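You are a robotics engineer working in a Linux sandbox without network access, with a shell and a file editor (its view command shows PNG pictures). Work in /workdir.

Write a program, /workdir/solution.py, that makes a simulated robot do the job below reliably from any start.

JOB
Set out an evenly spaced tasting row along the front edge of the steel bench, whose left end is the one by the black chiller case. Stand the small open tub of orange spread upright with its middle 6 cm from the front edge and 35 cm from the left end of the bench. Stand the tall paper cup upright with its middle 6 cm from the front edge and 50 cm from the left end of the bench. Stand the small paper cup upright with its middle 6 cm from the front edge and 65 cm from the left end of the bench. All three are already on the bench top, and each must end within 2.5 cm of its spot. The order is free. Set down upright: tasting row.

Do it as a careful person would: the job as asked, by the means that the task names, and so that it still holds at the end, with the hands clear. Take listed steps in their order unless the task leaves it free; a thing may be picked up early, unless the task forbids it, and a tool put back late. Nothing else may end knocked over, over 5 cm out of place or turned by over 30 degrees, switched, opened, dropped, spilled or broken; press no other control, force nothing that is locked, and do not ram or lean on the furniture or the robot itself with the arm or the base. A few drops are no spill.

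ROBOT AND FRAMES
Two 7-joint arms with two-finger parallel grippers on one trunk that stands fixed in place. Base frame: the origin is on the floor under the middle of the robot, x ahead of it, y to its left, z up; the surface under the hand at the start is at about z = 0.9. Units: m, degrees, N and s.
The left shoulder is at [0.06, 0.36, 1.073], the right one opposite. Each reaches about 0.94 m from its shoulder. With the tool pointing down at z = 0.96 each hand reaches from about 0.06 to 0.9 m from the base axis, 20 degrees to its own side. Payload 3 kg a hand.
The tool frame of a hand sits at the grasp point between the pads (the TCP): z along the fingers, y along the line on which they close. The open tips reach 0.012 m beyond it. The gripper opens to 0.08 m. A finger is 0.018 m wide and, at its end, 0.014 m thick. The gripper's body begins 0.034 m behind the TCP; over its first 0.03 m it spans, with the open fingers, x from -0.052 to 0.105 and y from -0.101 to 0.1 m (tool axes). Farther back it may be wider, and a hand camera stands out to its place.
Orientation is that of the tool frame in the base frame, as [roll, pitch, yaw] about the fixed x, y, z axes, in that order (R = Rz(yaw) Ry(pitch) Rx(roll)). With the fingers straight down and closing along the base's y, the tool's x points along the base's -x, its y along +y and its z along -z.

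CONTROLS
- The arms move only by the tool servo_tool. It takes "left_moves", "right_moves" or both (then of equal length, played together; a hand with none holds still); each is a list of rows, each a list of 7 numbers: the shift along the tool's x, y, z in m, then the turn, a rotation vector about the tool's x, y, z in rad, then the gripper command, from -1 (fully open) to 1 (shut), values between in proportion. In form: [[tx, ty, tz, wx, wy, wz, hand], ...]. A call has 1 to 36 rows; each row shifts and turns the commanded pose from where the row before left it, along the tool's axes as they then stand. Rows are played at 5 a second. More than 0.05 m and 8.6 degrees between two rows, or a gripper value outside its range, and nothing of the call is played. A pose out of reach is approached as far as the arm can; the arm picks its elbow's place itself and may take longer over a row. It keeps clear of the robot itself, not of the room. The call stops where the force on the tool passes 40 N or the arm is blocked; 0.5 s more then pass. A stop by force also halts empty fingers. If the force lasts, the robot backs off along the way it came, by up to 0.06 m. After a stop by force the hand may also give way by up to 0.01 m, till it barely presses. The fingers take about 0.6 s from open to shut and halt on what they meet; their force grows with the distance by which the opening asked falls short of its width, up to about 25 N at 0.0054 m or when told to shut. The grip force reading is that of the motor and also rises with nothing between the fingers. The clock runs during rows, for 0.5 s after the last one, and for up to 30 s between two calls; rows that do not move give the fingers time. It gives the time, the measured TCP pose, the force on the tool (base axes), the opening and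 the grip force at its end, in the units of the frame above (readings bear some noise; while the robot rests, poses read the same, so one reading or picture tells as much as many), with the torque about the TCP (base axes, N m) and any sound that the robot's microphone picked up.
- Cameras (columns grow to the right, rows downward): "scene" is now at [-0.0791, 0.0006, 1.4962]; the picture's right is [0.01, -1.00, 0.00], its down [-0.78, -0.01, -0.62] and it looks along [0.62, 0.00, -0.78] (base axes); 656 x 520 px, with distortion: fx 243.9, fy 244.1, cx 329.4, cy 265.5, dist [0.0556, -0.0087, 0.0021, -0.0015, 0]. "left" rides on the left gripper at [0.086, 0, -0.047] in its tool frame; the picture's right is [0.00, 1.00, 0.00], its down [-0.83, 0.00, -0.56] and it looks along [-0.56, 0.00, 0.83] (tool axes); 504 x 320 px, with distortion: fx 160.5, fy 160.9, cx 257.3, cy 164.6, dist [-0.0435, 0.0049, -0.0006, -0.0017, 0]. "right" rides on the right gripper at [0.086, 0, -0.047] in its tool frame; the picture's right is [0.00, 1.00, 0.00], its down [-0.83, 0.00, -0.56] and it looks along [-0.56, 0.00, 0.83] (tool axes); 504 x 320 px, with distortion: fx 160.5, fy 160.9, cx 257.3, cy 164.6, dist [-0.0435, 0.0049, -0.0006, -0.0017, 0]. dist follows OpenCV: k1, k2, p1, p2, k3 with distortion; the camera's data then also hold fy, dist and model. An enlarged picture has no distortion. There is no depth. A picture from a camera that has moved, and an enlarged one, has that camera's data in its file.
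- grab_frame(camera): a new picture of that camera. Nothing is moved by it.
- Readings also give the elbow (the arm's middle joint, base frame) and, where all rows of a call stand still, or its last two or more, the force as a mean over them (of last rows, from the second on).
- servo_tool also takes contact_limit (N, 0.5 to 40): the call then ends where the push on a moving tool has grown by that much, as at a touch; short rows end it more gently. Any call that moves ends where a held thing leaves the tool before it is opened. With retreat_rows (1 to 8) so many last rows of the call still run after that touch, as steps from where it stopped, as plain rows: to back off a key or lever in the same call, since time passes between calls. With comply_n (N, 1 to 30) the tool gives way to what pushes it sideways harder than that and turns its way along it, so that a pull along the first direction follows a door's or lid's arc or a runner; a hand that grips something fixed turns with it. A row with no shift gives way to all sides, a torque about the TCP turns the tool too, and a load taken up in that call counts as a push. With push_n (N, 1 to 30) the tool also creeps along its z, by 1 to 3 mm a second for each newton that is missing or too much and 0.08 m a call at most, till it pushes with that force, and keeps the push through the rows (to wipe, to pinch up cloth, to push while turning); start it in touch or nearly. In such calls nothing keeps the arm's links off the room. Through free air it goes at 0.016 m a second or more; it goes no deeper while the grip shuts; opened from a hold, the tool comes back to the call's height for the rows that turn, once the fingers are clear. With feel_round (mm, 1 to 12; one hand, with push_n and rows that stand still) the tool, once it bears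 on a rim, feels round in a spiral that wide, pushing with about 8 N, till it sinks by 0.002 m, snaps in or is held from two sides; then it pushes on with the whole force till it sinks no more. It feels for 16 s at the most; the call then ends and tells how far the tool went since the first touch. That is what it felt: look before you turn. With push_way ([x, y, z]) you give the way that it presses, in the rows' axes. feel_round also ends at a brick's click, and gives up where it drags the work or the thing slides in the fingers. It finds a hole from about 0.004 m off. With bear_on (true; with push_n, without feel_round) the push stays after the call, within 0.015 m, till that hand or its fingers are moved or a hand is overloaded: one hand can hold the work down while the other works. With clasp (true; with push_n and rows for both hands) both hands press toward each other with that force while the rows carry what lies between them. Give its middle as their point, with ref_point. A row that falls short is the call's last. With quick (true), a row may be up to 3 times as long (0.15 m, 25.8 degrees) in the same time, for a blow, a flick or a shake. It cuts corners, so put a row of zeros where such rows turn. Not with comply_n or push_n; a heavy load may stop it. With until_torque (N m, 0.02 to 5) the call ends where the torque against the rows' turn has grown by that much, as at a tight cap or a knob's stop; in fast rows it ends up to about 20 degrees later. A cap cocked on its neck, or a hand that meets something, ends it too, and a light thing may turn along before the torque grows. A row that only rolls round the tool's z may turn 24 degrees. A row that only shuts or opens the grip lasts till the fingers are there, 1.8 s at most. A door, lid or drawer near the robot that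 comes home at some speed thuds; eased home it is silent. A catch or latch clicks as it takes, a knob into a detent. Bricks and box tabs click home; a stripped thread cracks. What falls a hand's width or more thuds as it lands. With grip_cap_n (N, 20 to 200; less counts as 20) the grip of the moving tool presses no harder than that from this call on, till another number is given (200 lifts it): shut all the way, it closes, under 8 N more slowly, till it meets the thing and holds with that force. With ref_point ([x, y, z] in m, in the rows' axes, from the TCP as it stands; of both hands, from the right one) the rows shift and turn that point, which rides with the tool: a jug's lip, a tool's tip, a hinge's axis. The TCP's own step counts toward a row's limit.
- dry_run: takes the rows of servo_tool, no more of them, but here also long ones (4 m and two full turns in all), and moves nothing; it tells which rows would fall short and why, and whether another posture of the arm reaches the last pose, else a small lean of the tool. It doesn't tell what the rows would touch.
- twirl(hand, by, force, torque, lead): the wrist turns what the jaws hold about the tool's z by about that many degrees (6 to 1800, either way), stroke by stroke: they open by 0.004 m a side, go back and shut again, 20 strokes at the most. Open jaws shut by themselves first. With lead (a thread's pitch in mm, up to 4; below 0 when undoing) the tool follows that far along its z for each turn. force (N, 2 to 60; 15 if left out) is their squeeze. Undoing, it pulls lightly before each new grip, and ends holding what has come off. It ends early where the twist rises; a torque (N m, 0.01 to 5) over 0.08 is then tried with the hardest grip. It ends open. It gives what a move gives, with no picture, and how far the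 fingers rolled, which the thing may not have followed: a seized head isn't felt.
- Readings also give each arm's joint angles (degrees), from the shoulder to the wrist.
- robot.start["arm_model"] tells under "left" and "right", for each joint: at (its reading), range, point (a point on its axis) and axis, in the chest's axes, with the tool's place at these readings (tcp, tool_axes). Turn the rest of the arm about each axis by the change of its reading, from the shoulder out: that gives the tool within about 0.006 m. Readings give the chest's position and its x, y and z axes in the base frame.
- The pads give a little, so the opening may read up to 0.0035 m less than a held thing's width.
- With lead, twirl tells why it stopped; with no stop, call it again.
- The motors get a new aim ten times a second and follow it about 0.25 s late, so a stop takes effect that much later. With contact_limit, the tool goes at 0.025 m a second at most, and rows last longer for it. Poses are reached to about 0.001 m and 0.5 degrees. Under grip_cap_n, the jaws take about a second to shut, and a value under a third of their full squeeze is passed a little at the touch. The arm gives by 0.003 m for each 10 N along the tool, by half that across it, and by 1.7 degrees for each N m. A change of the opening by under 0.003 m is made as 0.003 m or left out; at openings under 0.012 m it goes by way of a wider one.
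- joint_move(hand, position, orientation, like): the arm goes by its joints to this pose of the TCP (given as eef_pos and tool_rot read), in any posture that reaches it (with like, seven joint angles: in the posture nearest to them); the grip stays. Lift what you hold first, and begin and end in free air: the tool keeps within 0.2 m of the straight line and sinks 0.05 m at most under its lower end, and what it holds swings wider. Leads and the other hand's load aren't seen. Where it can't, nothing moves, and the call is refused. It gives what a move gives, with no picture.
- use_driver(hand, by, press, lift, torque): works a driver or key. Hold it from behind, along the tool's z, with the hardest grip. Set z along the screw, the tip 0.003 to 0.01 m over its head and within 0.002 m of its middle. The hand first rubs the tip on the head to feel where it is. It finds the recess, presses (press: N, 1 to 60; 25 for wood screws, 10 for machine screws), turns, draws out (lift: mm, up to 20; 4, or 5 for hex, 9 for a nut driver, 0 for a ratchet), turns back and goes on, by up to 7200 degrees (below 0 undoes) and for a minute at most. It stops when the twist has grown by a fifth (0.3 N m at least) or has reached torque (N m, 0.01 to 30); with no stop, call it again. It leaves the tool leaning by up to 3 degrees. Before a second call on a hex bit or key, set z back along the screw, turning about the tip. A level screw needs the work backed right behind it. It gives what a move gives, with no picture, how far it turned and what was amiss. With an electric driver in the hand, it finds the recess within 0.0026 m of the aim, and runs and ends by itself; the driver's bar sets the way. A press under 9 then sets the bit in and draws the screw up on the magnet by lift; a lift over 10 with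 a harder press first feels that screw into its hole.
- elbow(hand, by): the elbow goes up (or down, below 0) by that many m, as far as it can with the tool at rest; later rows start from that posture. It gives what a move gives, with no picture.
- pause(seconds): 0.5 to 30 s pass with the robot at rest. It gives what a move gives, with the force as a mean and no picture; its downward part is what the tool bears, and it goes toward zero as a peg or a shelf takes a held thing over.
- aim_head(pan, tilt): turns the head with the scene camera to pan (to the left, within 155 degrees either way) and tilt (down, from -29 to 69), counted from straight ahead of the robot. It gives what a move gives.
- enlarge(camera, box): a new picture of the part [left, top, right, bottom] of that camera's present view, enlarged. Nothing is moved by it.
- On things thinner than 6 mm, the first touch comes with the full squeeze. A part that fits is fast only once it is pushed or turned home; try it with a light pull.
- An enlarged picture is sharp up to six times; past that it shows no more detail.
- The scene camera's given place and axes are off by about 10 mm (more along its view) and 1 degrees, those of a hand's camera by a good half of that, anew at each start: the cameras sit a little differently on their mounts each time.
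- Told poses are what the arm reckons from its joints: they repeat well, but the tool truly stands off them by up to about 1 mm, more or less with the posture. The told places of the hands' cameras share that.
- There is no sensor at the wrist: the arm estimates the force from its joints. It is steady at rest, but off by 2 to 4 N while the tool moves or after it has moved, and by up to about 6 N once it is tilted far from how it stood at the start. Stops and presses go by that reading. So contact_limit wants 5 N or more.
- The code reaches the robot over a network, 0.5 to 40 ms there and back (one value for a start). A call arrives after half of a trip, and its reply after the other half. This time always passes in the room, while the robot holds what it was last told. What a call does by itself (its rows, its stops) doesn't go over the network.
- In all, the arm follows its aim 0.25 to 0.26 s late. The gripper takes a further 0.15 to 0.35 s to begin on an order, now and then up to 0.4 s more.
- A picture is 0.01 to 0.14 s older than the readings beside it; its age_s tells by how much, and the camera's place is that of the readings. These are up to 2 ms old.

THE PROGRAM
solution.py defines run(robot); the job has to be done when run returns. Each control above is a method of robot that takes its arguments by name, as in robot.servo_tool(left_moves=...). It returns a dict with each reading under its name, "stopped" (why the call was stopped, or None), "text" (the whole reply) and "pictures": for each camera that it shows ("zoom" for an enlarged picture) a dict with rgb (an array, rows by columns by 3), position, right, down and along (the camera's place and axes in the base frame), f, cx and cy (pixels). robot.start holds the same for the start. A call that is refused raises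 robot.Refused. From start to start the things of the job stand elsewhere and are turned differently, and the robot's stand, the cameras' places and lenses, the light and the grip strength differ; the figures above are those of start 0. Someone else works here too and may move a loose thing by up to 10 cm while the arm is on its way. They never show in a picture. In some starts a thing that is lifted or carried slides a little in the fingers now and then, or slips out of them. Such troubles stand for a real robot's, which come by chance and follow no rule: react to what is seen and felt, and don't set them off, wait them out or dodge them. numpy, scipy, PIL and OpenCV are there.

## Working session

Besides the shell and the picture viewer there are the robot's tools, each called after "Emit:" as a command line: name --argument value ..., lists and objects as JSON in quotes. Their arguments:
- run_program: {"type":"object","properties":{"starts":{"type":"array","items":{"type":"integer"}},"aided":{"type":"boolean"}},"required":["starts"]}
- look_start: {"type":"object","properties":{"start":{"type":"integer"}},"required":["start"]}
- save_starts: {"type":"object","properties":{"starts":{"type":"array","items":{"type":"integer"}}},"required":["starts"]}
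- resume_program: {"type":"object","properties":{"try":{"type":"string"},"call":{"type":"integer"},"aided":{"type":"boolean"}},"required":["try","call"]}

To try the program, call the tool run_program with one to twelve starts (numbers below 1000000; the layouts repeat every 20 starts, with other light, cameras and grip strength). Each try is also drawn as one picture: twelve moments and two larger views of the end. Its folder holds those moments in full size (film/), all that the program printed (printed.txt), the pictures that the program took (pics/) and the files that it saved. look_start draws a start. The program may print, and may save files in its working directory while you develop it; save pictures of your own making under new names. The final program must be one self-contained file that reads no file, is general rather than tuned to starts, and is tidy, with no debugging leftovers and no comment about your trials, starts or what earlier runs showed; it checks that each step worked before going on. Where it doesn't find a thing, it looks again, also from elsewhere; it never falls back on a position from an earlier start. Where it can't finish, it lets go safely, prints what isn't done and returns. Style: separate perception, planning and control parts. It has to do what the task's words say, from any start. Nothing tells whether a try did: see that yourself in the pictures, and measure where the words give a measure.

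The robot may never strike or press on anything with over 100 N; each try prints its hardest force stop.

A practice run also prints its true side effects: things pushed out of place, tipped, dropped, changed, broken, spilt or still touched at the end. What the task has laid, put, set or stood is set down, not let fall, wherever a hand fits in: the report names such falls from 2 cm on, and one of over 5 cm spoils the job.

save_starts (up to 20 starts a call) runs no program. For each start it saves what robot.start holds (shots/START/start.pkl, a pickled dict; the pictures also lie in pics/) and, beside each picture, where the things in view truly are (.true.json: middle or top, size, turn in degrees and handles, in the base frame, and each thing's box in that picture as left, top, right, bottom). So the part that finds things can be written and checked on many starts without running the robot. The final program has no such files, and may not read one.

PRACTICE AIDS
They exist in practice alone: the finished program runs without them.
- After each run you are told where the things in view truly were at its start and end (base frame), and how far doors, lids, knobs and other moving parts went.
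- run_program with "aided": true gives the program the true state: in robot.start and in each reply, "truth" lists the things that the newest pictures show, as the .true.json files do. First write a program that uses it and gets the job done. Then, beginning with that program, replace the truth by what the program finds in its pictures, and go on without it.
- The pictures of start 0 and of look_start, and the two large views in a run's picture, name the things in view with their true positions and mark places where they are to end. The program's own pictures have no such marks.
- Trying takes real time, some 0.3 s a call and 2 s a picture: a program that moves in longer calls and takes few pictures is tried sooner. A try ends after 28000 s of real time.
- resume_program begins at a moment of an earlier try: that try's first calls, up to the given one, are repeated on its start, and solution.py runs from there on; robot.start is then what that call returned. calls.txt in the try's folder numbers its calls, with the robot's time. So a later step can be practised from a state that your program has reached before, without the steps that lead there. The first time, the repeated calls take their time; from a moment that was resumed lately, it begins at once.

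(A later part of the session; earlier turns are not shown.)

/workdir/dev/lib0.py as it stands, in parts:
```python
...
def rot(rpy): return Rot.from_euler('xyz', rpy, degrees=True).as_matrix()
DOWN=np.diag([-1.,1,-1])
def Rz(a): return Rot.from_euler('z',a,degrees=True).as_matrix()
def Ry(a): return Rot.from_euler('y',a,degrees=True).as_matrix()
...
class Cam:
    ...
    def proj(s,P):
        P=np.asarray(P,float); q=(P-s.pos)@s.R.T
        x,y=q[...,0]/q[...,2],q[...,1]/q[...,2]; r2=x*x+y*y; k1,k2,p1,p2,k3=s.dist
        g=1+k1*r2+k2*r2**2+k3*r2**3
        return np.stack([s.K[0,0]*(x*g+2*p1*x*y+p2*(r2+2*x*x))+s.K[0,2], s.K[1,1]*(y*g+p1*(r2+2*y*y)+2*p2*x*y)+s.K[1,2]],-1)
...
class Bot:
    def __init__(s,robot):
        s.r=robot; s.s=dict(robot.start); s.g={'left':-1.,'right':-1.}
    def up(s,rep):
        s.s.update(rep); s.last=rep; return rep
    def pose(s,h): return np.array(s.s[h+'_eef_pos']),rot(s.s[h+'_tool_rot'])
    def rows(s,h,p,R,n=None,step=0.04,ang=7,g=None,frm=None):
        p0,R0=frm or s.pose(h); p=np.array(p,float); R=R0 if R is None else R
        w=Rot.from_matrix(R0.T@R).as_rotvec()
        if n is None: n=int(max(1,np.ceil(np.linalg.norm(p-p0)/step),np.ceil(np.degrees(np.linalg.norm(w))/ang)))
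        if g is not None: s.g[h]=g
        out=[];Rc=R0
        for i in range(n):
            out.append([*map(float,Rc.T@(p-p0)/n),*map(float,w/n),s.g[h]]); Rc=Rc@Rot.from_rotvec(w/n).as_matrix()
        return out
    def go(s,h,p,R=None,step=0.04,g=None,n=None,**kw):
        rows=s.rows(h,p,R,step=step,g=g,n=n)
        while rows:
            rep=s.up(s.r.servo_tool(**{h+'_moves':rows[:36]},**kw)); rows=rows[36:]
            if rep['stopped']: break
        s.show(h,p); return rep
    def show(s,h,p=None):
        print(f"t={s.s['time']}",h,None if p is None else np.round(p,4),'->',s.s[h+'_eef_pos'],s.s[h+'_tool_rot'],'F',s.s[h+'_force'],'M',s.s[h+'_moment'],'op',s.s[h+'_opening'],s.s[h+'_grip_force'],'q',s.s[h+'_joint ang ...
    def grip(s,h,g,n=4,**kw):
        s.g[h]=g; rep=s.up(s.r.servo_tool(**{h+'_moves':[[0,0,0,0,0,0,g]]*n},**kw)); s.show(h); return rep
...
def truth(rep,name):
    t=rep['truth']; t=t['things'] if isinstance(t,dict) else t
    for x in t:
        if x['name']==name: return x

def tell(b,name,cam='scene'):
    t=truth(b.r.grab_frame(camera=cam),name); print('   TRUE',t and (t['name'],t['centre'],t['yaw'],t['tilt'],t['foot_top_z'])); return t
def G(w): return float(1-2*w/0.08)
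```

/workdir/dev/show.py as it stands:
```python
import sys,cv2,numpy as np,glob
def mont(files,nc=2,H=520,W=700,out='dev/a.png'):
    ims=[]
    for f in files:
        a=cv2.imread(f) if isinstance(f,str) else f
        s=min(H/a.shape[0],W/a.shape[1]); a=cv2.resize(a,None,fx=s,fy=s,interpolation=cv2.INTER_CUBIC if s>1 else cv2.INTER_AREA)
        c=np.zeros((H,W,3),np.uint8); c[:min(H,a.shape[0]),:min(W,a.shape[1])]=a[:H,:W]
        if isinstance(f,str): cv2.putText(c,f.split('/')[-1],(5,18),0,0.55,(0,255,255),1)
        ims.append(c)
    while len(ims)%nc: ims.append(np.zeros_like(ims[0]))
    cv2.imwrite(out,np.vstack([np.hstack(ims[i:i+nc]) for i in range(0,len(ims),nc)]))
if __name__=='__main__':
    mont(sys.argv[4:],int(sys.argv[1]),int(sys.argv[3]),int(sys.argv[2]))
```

```bash
cd /workdir; R=runs/004_start0; head -c 7000 $R/printed.txt | cut -c1-210; python3 dev/show.py 3 600 400 $R/pics/*zoom.png
```

```text
t=3.2 left [0.5 0.2 1. ] -> [0.5001, 0.1998, 0.9997] [179.9, -0.1, 89.6] F [1.1, 0.7, -0.5] M [0.04, -0.01, 0.11] op 0.0 19.0 q [15.0, -8.2, 5.0, 139.4, 0.8, 48.7, -71.0]  
t=4.1 left [0.5   0.2   0.925] -> [0.4998, 0.1998, 0.9248] [180.0, -0.1, 90.3] F [0.8, 1.5, 0.1] M [-0.07, 0.18, 0.18] op 0.0 19.3 q [14.9, 0.2, 5.2, 142.8, -0.2, 37.1, -69.6]  
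t=6.3 left [0.5 0.2 0.9] -> [0.4999, 0.2004, 0.9125] [180.0, -0.1, 90.3] F [0.8, 0.9, 1.1] M [-0.04, 0.1, 0.21] op 0.0 18.5 q [14.8, 1.7, 5.2, 143.2, -0.4, 35.0, -69.5] STOP stopped in row 8 (left hand): the fo
time: 6.3
left_eef_pos: [0.4999, 0.2004, 0.9125]
left_tool_rot: [180.0, -0.1, 90.3]
left_force: [0.8, 0.9, 1.1]
left_moment: [-0.04, 0.1, 0.21]
left_opening: 0.0
left_grip_force: 18.5
left_joint angles: [14.8, 1.7, 5.2, 143.2, -0.4, 35.0, -69.5]
left_elbow: [0.1472, 0.329, 1.3859]
right_eef_pos: [0.6254, -0.2745, 1.1987]
right_tool_rot: [-179.9, 0.1, -179.8]
right_force: [-0.4, 1.1, 1.7]
right_moment: [-0.22, -0.09, 0.06]
right_opening: 0.08
right_grip_force: 0.1
right_joint angles: [5.4, 1.6, 3.2, 97.7, -0.2, 80.6, 8.5]
right_elbow: [0.1499, -0.347, 1.3873]
left joints allow a turn about the tool's z of: [140.0, -180.0]
chest position: [0.0001, -0.0, 1.0729]
chest axes: [[1.0, 0.0, 0.0], [0.0, 1.0, 0.0], [0.0, 0.0, 1.0]]
head pan, tilt: [0.4, 51.6]
stopped in row 8 (left hand): the force on the tool changed by as much as was asked; the commanded pose now lies on the row's line, as far along as the tool got
t=7.6 left [0.5 0.2 1. ] -> [0.5002, 0.2004, 0.9999] [-179.8, 0.1, 89.8] F [2.1, 0.0, -0.4] M [-0.03, 0.14, 0.27] op 0.0299 0.0 q [14.8, -8.1, 5.0, 139.2, 1.1, 49.1, -71.1]  
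t=8.7 left [0.583 0.199 1.   ] -> [0.5827, 0.1994, 1.0002] [180.0, 0.0, 90.2] F [0.1, 0.9, 0.2] M [-0.11, -0.04, 0.18] op 0.0299 0.0 q [13.3, 4.5, 3.8, 124.0, -0.4, 51.5, -72.4]  
t=9.7 left [0.583 0.199 0.96 ] -> [0.5833, 0.1984, 0.9605] [179.8, 0.0, 90.3] F [0.3, 1.6, 0.2] M [0.1, 0.14, 0.09] op 0.0299 0.1 q [13.3, 8.0, 3.9, 126.0, -0.9, 45.9, -71.9]  
t=11.2 left [0.583  0.199  0.9465] -> [0.5826, 0.1988, 0.9456] [179.8, 0.0, 89.7] F [0.4, 1.1, -1.0] M [0.18, 0.04, 0.17] op 0.0299 0.0 q [13.3, 9.3, 3.9, 126.7, -1.1, 43.8, -72.3]  
t=13.3 left None -> [0.5827, 0.199, 0.9462] [179.6, -0.1, 89.8] F [-0.4, 1.2, -0.4] M [0.2, -0.11, 0.18] op 0.0052 24.7 q [13.3, 9.2, 3.9, 126.9, -1.2, 43.6, -72.2]  
   TRUE ('pimento spread tub', [0.63, 0.199, 0.921], -1.0, 0, [0.9, 0.942])
t=15.2 left [0.583  0.199  0.9665] -> [0.5834, 0.1995, 0.966] [-179.4, 0.2, 89.8] F [0.6, -0.2, -5.2] M [0.1, 0.14, 0.14] op 0.0046 25.6 q [13.0, 7.7, 4.1, 125.3, -0.2, 47.6, -73.1]  
   TRUE ('pimento spread tub', [0.628, 0.199, 0.935], -1.0, 8, [0.907, 0.963])
t=18.6 left [0.431  0.2    0.9665] -> [0.4315, 0.1992, 0.9663] [-180.0, 0.3, 89.8] F [1.9, 1.4, -1.6] M [-0.06, 0.4, 0.15] op 0.0046 25.1 q [16.4, -15.6, 7.2, 152.8, 3.2, 42.6, -69.2]  
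   TRUE ('pimento spread tub', [0.476, 0.199, 0.936], -1.0, 7, [0.908, 0.963])
t=20.2 left [0.431  0.2    0.9465] -> [0.4303, 0.2001, 0.9478] [179.1, -0.2, 90.3] F [-1.0, 2.1, 4.1] M [0.04, -0.16, 0.25] op 0.0049 25.6 q [16.0, -13.6, 7.8, 154.4, 2.0, 38.4, -67.7]  
   TRUE ('pimento spread tub', [0.477, 0.2, 0.922], -1.0, 1, [0.9, 0.944])
t=22.4 left None -> [0.4306, 0.1999, 0.9478] [179.3, -0.3, 90.3] F [-0.4, 1.5, 0.8] M [0.11, 0.04, 0.13] op 0.0299 0.0 q [16.0, -13.5, 7.8, 154.2, 2.0, 38.6, -67.6]  
t=23.6 left [0.431 0.2   1.05 ] -> [0.432, 0.201, 1.0497] [-179.5, 0.1, 89.8] F [2.3, 0.6, -1.9] M [0.01, 0.39, 0.03] op 0.0299 0.1 q [16.7, -23.5, 6.1, 146.1, 3.2, 57.7, -69.6]  
   TRUE ('pimento spread tub', [0.477, 0.2, 0.921], -1.0, 0, [0.9, 0.941])
t=25.0 left [0.43 0.3  1.15] -> [0.4296, 0.2997, 1.1494] [-179.8, 0.0, 90.1] F [0.8, 1.5, -0.7] M [-0.13, 0.0, 0.05] op 0.0299 0.1 q [12.0, -33.4, -2.3, 139.3, -1.2, 74.3, -79.4]  
t=28.1 right [ 0.527 -0.171  1.08 ] -> [0.5264, -0.1712, 1.0802] [179.9, -0.2, -90.0] F [0.3, 1.6, 0.9] M [0.2, -0.14, 0.18] op 0.0296 0.1 q [14.1, -7.9, 7.7, 126.2, 1.0, 61.8, -68.7]  
t=29.7 right [ 0.527 -0.171  1.004] -> [0.5266, -0.1703, 1.0043] [-179.7, 0.3, -90.2] F [0.5, -0.6, 1.4] M [0.27, -0.18, 0.16] op 0.0296 0.1 q [14.1, -2.9, 7.9, 132.6, 0.7, 49.9, -68.3]  
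   TRUE ('paper cup', [0.569, -0.171, 0.956], 175.0, 0, [0.9, 1.012])
t=31.7 right None -> [0.5274, -0.1698, 1.0071] [-178.9, 0.4, -90.1] F [1.2, 0.9, 6.6] M [0.12, -0.58, 0.14] op 0.0055 25.5 q [14.2, -3.4, 7.9, 132.9, 0.5, 49.3, -68.1]  
   TRUE ('paper cup', [0.567, -0.17, 0.958], 176.0, 3, [0.899, 1.016])
t=33.2 right [ 0.527 -0.171  1.024] -> [0.5272, -0.1719, 1.0207] [178.8, 0.0, -90.0] F [0.9, 1.4, 2.0] M [0.08, -0.09, 0.17] op 0.0046 24.9 q [14.0, -3.6, 7.7, 130.3, 1.1, 54.4, -69.0]  
   TRUE ('paper cup', [0.561, -0.172, 0.969], 175.0, 9, [0.905, 1.033])
t=37.1 right [0.438 0.05  1.024] -> [0.4372, 0.0504, 1.0231] [-179.9, -0.2, -89.9] F [1.3, -1.1, 1.8] M [0.18, 0.09, 0.06] op 0.0046 25.0 q [26.8, 4.9, 21.1, 120.2, -2.4, 55.3, -40.9]  
   TRUE ('paper cup', [0.472, 0.05, 0.972], 176.0, 8, [0.909, 1.035])
t=38.5 right [0.438 0.05  1.004] -> [0.4366, 0.0511, 1.01] [-179.4, -0.1, -89.9] F [-2.5, 0.8, 14.5] M [0.04, -0.07, -0.02] op 0.0046 24.8 q [26.9, 5.7, 21.1, 121.4, -3.2, 53.0, -40.3]  
   TRUE ('paper cup', [0.471, 0.05, 0.96], 175.0, 7, [0.897, 1.022])
t=40.7 right None -> [0.4365, 0.0511, 1.0101] [-179.4, -0.2, -89.9] F [2.9, 1.2, 3.8] M [0.11, 0.17, -0.02] op 0.0296 0.0 q [26.9, 5.6, 21.1, 121.4, -3.2, 53.0, -40.3]  
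   TRUE ('paper cup', [0.465, 0.05, 0.957], 175.0, 1, [0.9, 1.014])
t=42.1 right [0.438 0.05  1.08 ] -> [0.4402, 0.049, 1.0744] [179.4, 0.0, -89.8] F [0.2, 0.9, 1.6] M [-0.12, -0.07, 0.12] op 0.0296 0.0 q [26.2, 2.1, 21.0, 115.5, -0.3, 63.0, -42.8]  
   TRUE ('paper cup', [0.466, 0.049, 0.956], 175.0, 0, [0.9, 1.012])
t=44.7 right [ 0.59  -0.288  1.08 ] -> [0.5885, -0.2891, 1.0784] [179.7, 0.1, -90.0] F [0.4, -0.8, 2.8] M [0.39, 0.02, 0.15] op 0.0296 0.1 q [7.5, -2.5, 0.1, 120.4, 0.2, 62.5, -82.5]  
t=46.6 right [ 0.59  -0.288  0.962] -> [0.5904, -0.2875, 0.9625] [-179.9, 0.0, -90.1] F [1.6, 0.2, 2.0] M [0.26, 0.06, 0.12] op 0.0296 0.1 q [7.4, 6.0, 0.4, 128.4, -0.1, 45.5, -82.1]  
   TRUE ('used tasting cup', [0.62, -0.288, 0.935], -64.0, 0, [0.9, 0.97])
t=48.6 right None -> [0.5909, -0.2867, 0.9662] [-179.3, 0.1, -90.0] F [0.6, 0.2, 9.1] M [0.29, -0.14, 0.04] op 0.0041 24.7 q [7.4, 5.5, 0.4, 128.6, -0.1, 45.2, -82.1]  
   TRUE ('used tasting cup', [0.615, -0.287, 0.938], -65.0, 8, [0.897, 0.979])
t=50.1 right [ 0.59  -0.288  0.982] -> [0.5898, -0.2887, 0.9782] [179.6, 0.0, -90.1] F [1.6, -0.3, 0.8] M [0.06, -0.1, 0.09] op 0.0038 25.2 q [7.3, 4.5, 0.4, 127.4, 0.0, 48.4, -82.3]  
   TRUE ('used tasting cup', [0.613, -0.289, 0.95], -65.0, 10, [0.908, 0.991])
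t=54.0 right [ 0.45  -0.1    0.982] -> [0.4505, -0.0994, 0.9818] [179.6, 0.0, -90.0] F [0.7, -0.8, 1.0] M [0.23, -0.1, 0.15] op 0.0038 24.7
```

View /workdir/dev/a.png

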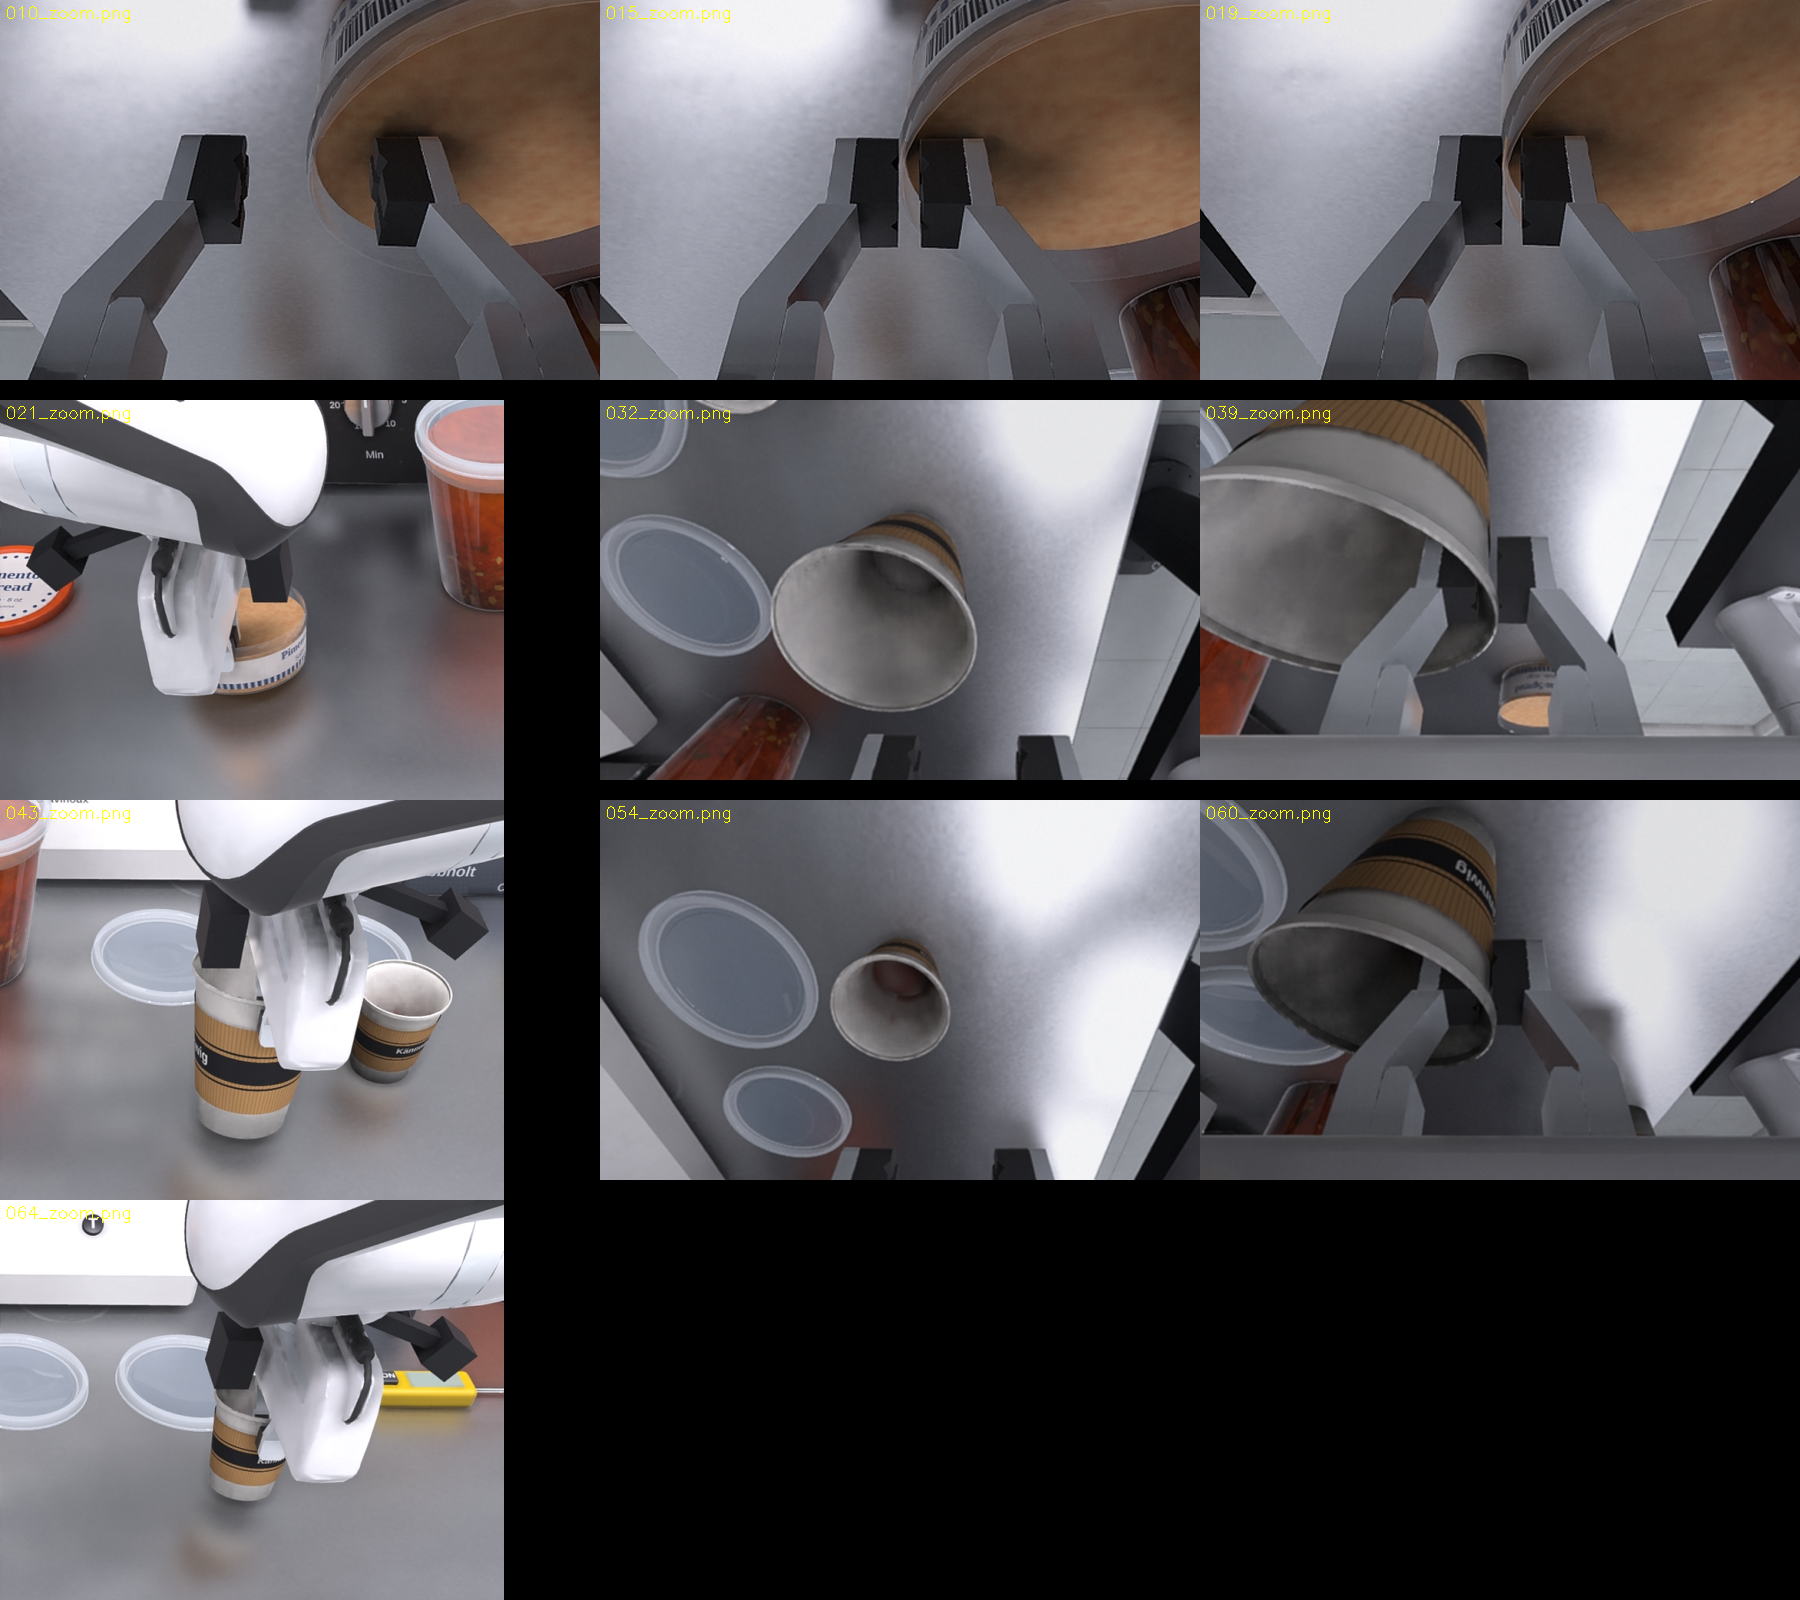

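View /workdir/runs/004_start0/film.png

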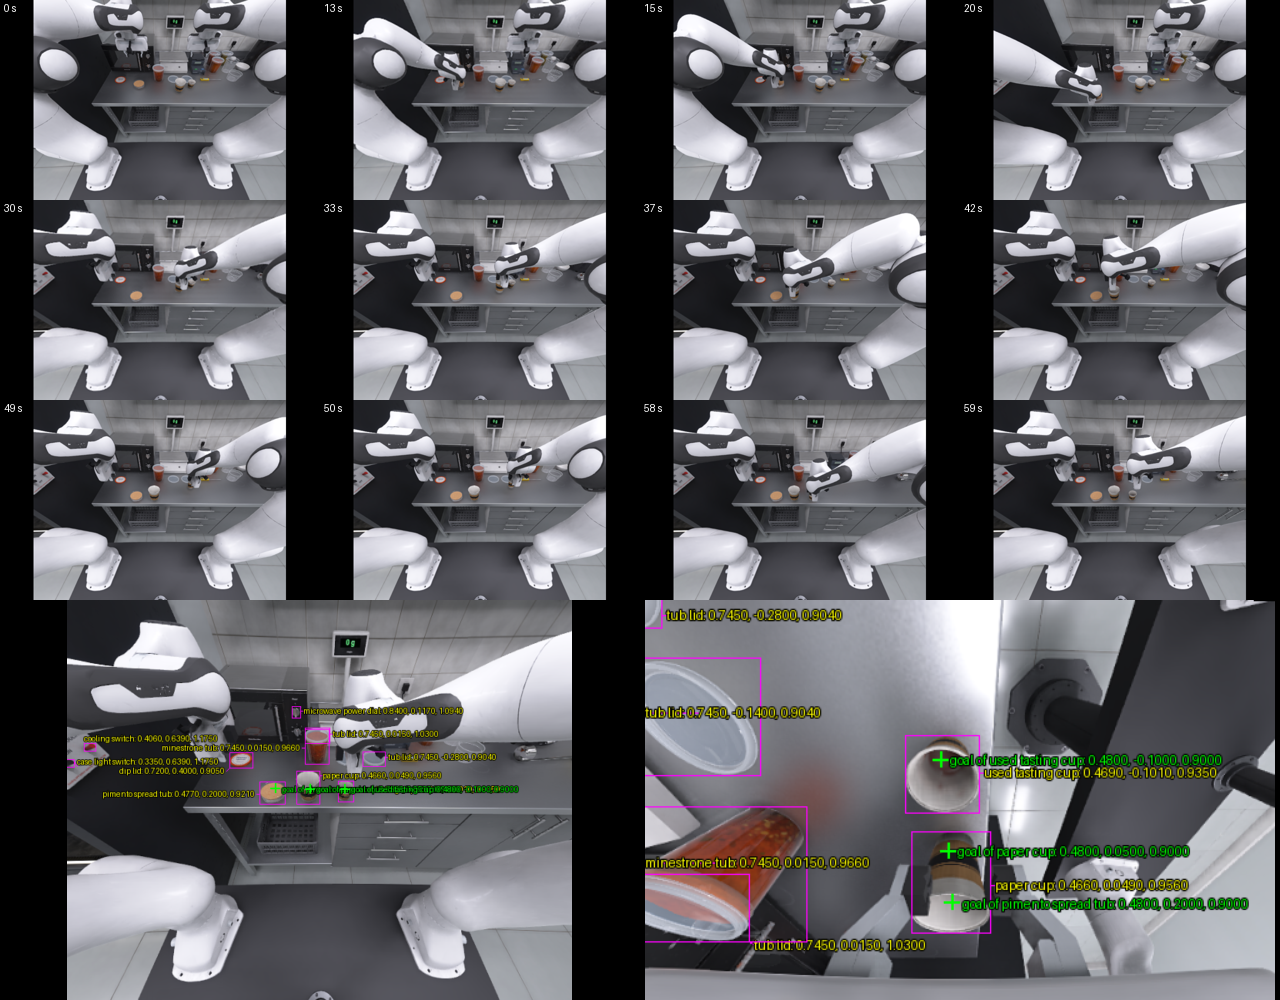

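```bash
cd /workdir; python3 - <<'E'
s=open('dev/lib0.py').read()
# track the commanded pose
s=s.replace("s.r=robot; s.s=dict(robot.start); s.g={'left':-1.,'right':-1.}","s.r=robot; s.s=dict(robot.start); s.g={'left':-1.,'right':-1.}; s.cmd={h:s.pose(h) for h in ('left','right')}; s.log=[]")
s=s.replace("p0,R0=frm or s.pose(h)","p0,R0=frm or s.cmd[h]")
s=s.replace("        s.show(h,p); return rep\n","        s.cmd[h]=s.pose(h) if rep['stopped'] else (np.array(p,float),s.cmd[h][1] if R is None else R)\n        s.show(h,p); return rep\n")
s+='''
def snap(b,tag,cam,box=None):
    rep=b.r.grab_frame(camera=cam) if box is None else b.r.enlarge(camera=cam,box=[int(x) for x in box])
    p=rep['pictures'][cam if box is None else 'zoom']
    b.log.append(dict(tag=tag,cam=cam,pic=p,pose=b.pose(cam) if cam!='scene' else None,truth=rep.get('truth')))
    return rep
def zoomat(b,tag,cam,P,rad):
    p0=b.r.start['pictures'][cam]; pos,R=b.pose(cam); ps,Rs=np.array(b.r.start[cam+'_eef_pos']),rot(b.r.start[cam+'_tool_rot'])
    c=Cam(p0); c.pos=pos+R@Rs.T@(c.pos-ps); c.R=c.R@Rs@R.T
    a=np.linspace(0,6.28,16); uv=c.proj(np.array(P)+rad*np.c_[np.cos(a),np.sin(a),0*a])
    lo=np.maximum(uv.min(0),0); hi=np.minimum(uv.max(0),[504,320])
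    return snap(b,tag,cam,[*lo,*hi])
'''
open('dev/lib0.py','w').write(s)
E
cat > dev/e3.py <<'E'
T,A,B='pimento spread tub','paper cup','used tasting cup'
def run(robot):
    b=Bot(robot)
    try: body(b,robot)
    finally: pickle.dump(b.log,open('log.pkl','wb'))
def body(b,robot):
    bench=truth(robot.start,'packing bench')['top']; ex,ey=bench[0]-0.405,bench[1]+0.98
    known={}
    def see(rep):
        for n in (T,A,B):
            t=truth(rep,n)
            if t:
                c=np.array(t['centre'])
                if n in known and np.linalg.norm(c-known[n])>0.003: print('   MOVED',n,known[n],c,'tilt',t['tilt'],'t',b.s['time'])
                known[n]=c
        return rep
    see(robot.start)
    RL=Rz(-90)@DOWN; RR=Rz(90)@DOWN
    b.go('left',[0.40,0.27,1.24],DOWN); b.go('right',[0.40,-0.27,1.24],DOWN)
    b.up(robot.aim_head(pan=0,tilt=42))
    see(snap(b,'survey','scene')); see(snap(b,'surveyz','scene',[190,160,466,380]))
    see(snap(b,'survey','left')); see(snap(b,'survey','right'))
    for h,n,sg,zt in (('left',T,1,0.933),('right',A,-1,1.012)):
        for k,(yaw,off,z) in enumerate([(0,(-0.09,-0.05*sg),1.16),(0,(-0.07,0.12*sg),1.12),(-90*sg,(-0.10,0.06*sg),1.16),(-90*sg,(-0.06,-0.05*sg),1.12)]):
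            c=known[n]; b.go(h,[c[0]+off[0],c[1]+off[1],z],Rz(yaw)@DOWN)
            see(snap(b,f'cal{k}',h)); see(zoomat(b,f'calz{k}',h,[*known[n][:2],zt],0.075))
        if h=='left':
            for k,(yaw,p) in enumerate([(0,(ex+0.17,ey-0.2,1.15)),(60,(ex+0.1,ey-0.22,1.15)),(-90,(ex+0.1,ey-0.45,1.15))]):
                b.go(h,p,Rz(yaw)@DOWN); see(snap(b,f'edge{k}',h))
            b.go('left',[0.40,0.27,1.24],DOWN)
        else:
            for k,(yaw,p) in enumerate([(0,(ex+0.17,ey-0.7,1.17)),(90,(ex+0.1,ey-0.7,1.15))]):
                b.go(h,p,Rz(yaw)@DOWN); see(snap(b,f'edge{k}',h))
            b.go('right',[0.40,-0.27,1.24],DOWN)
    for h,n,r,H,depth,lean,v in [('left',T,0.0485,0.041,0.007,0,0.35),('right',A,0.041,0.112,0.02,9,0.5),('right',B,0.029,0.07,0.02,10,0.65)]:
        R=Ry(-lean)@(RL if h=='left' else RR)
        for attempt in range(3):
            z=0.9+H-depth+0.0125
            for i in range(3):
                c=known[n].copy()
                b.go(h,[c[0]-r-0.01,c[1],max(1.06,z+0.07)],R,g=G(0.03)); see(snap(b,'hover '+n,h)); see(zoomat(b,'hoverz '+n,h,[*known[n][:2],0.9+H],0.07))
                if np.linalg.norm(c-known[n])>0.003: continue
                b.go(h,[c[0]-r,c[1],z+0.025],R); see(snap(b,'near '+n,h))
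                if np.linalg.norm(c-known[n])>0.003: b.go(h,[c[0]-r-0.01,c[1],max(1.06,z+0.07)],R); continue
                break
            b.go(h,[c[0]-r,c[1],z],R,step=0.005,contact_limit=6); see(snap(b,'down '+n,h))
            b.grip(h,1.,n=5); tell(b,n,h)
            b.go(h,[c[0]-r,c[1],z+0.022],R,step=0.005); t=truth(snap(b,'lift '+n,h),n); print('   lifted',t)
            goal=np.array([ex+0.06-r,ey-v,z+0.022]); p0=b.cmd[h][0]; ok=True
            for f in (0.5,1):
                rep=b.go(h,p0+(goal-p0)*f,R,step=0.012); t=truth(snap(b,'carry '+n,h),n); print('   carry',t)
                if rep['stopped'] or b.s[h+'_opening']<0.002: print(rep['text']); ok=False; break
            if ok:
                b.go(h,goal-[0,0,0.023],R,step=0.003,contact_limit=5); tell(b,n,h)
                b.grip(h,G(0.03)); 
            p=b.cmd[h][0]; b.go(h,[p[0]-0.008,p[1],max(1.06,z+0.07)],R,step=0.02); b.grip(h,G(0.03),n=1)
            t=truth(see(snap(b,'after '+n,h)),n); print('   after',t)
            if ok or t['tilt']>20: break
        if h=='left': b.go('left',[0.40,0.30,1.24],DOWN)
    b.go('right',[0.40,-0.27,1.24],DOWN)
    see(snap(b,'final','scene')); see(snap(b,'finalz','scene',[190,160,466,380])); snap(b,'final','left'); snap(b,'final','right')
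E
cat dev/lib0.py dev/e3.py > solution.py
```

```text
(no output)
```

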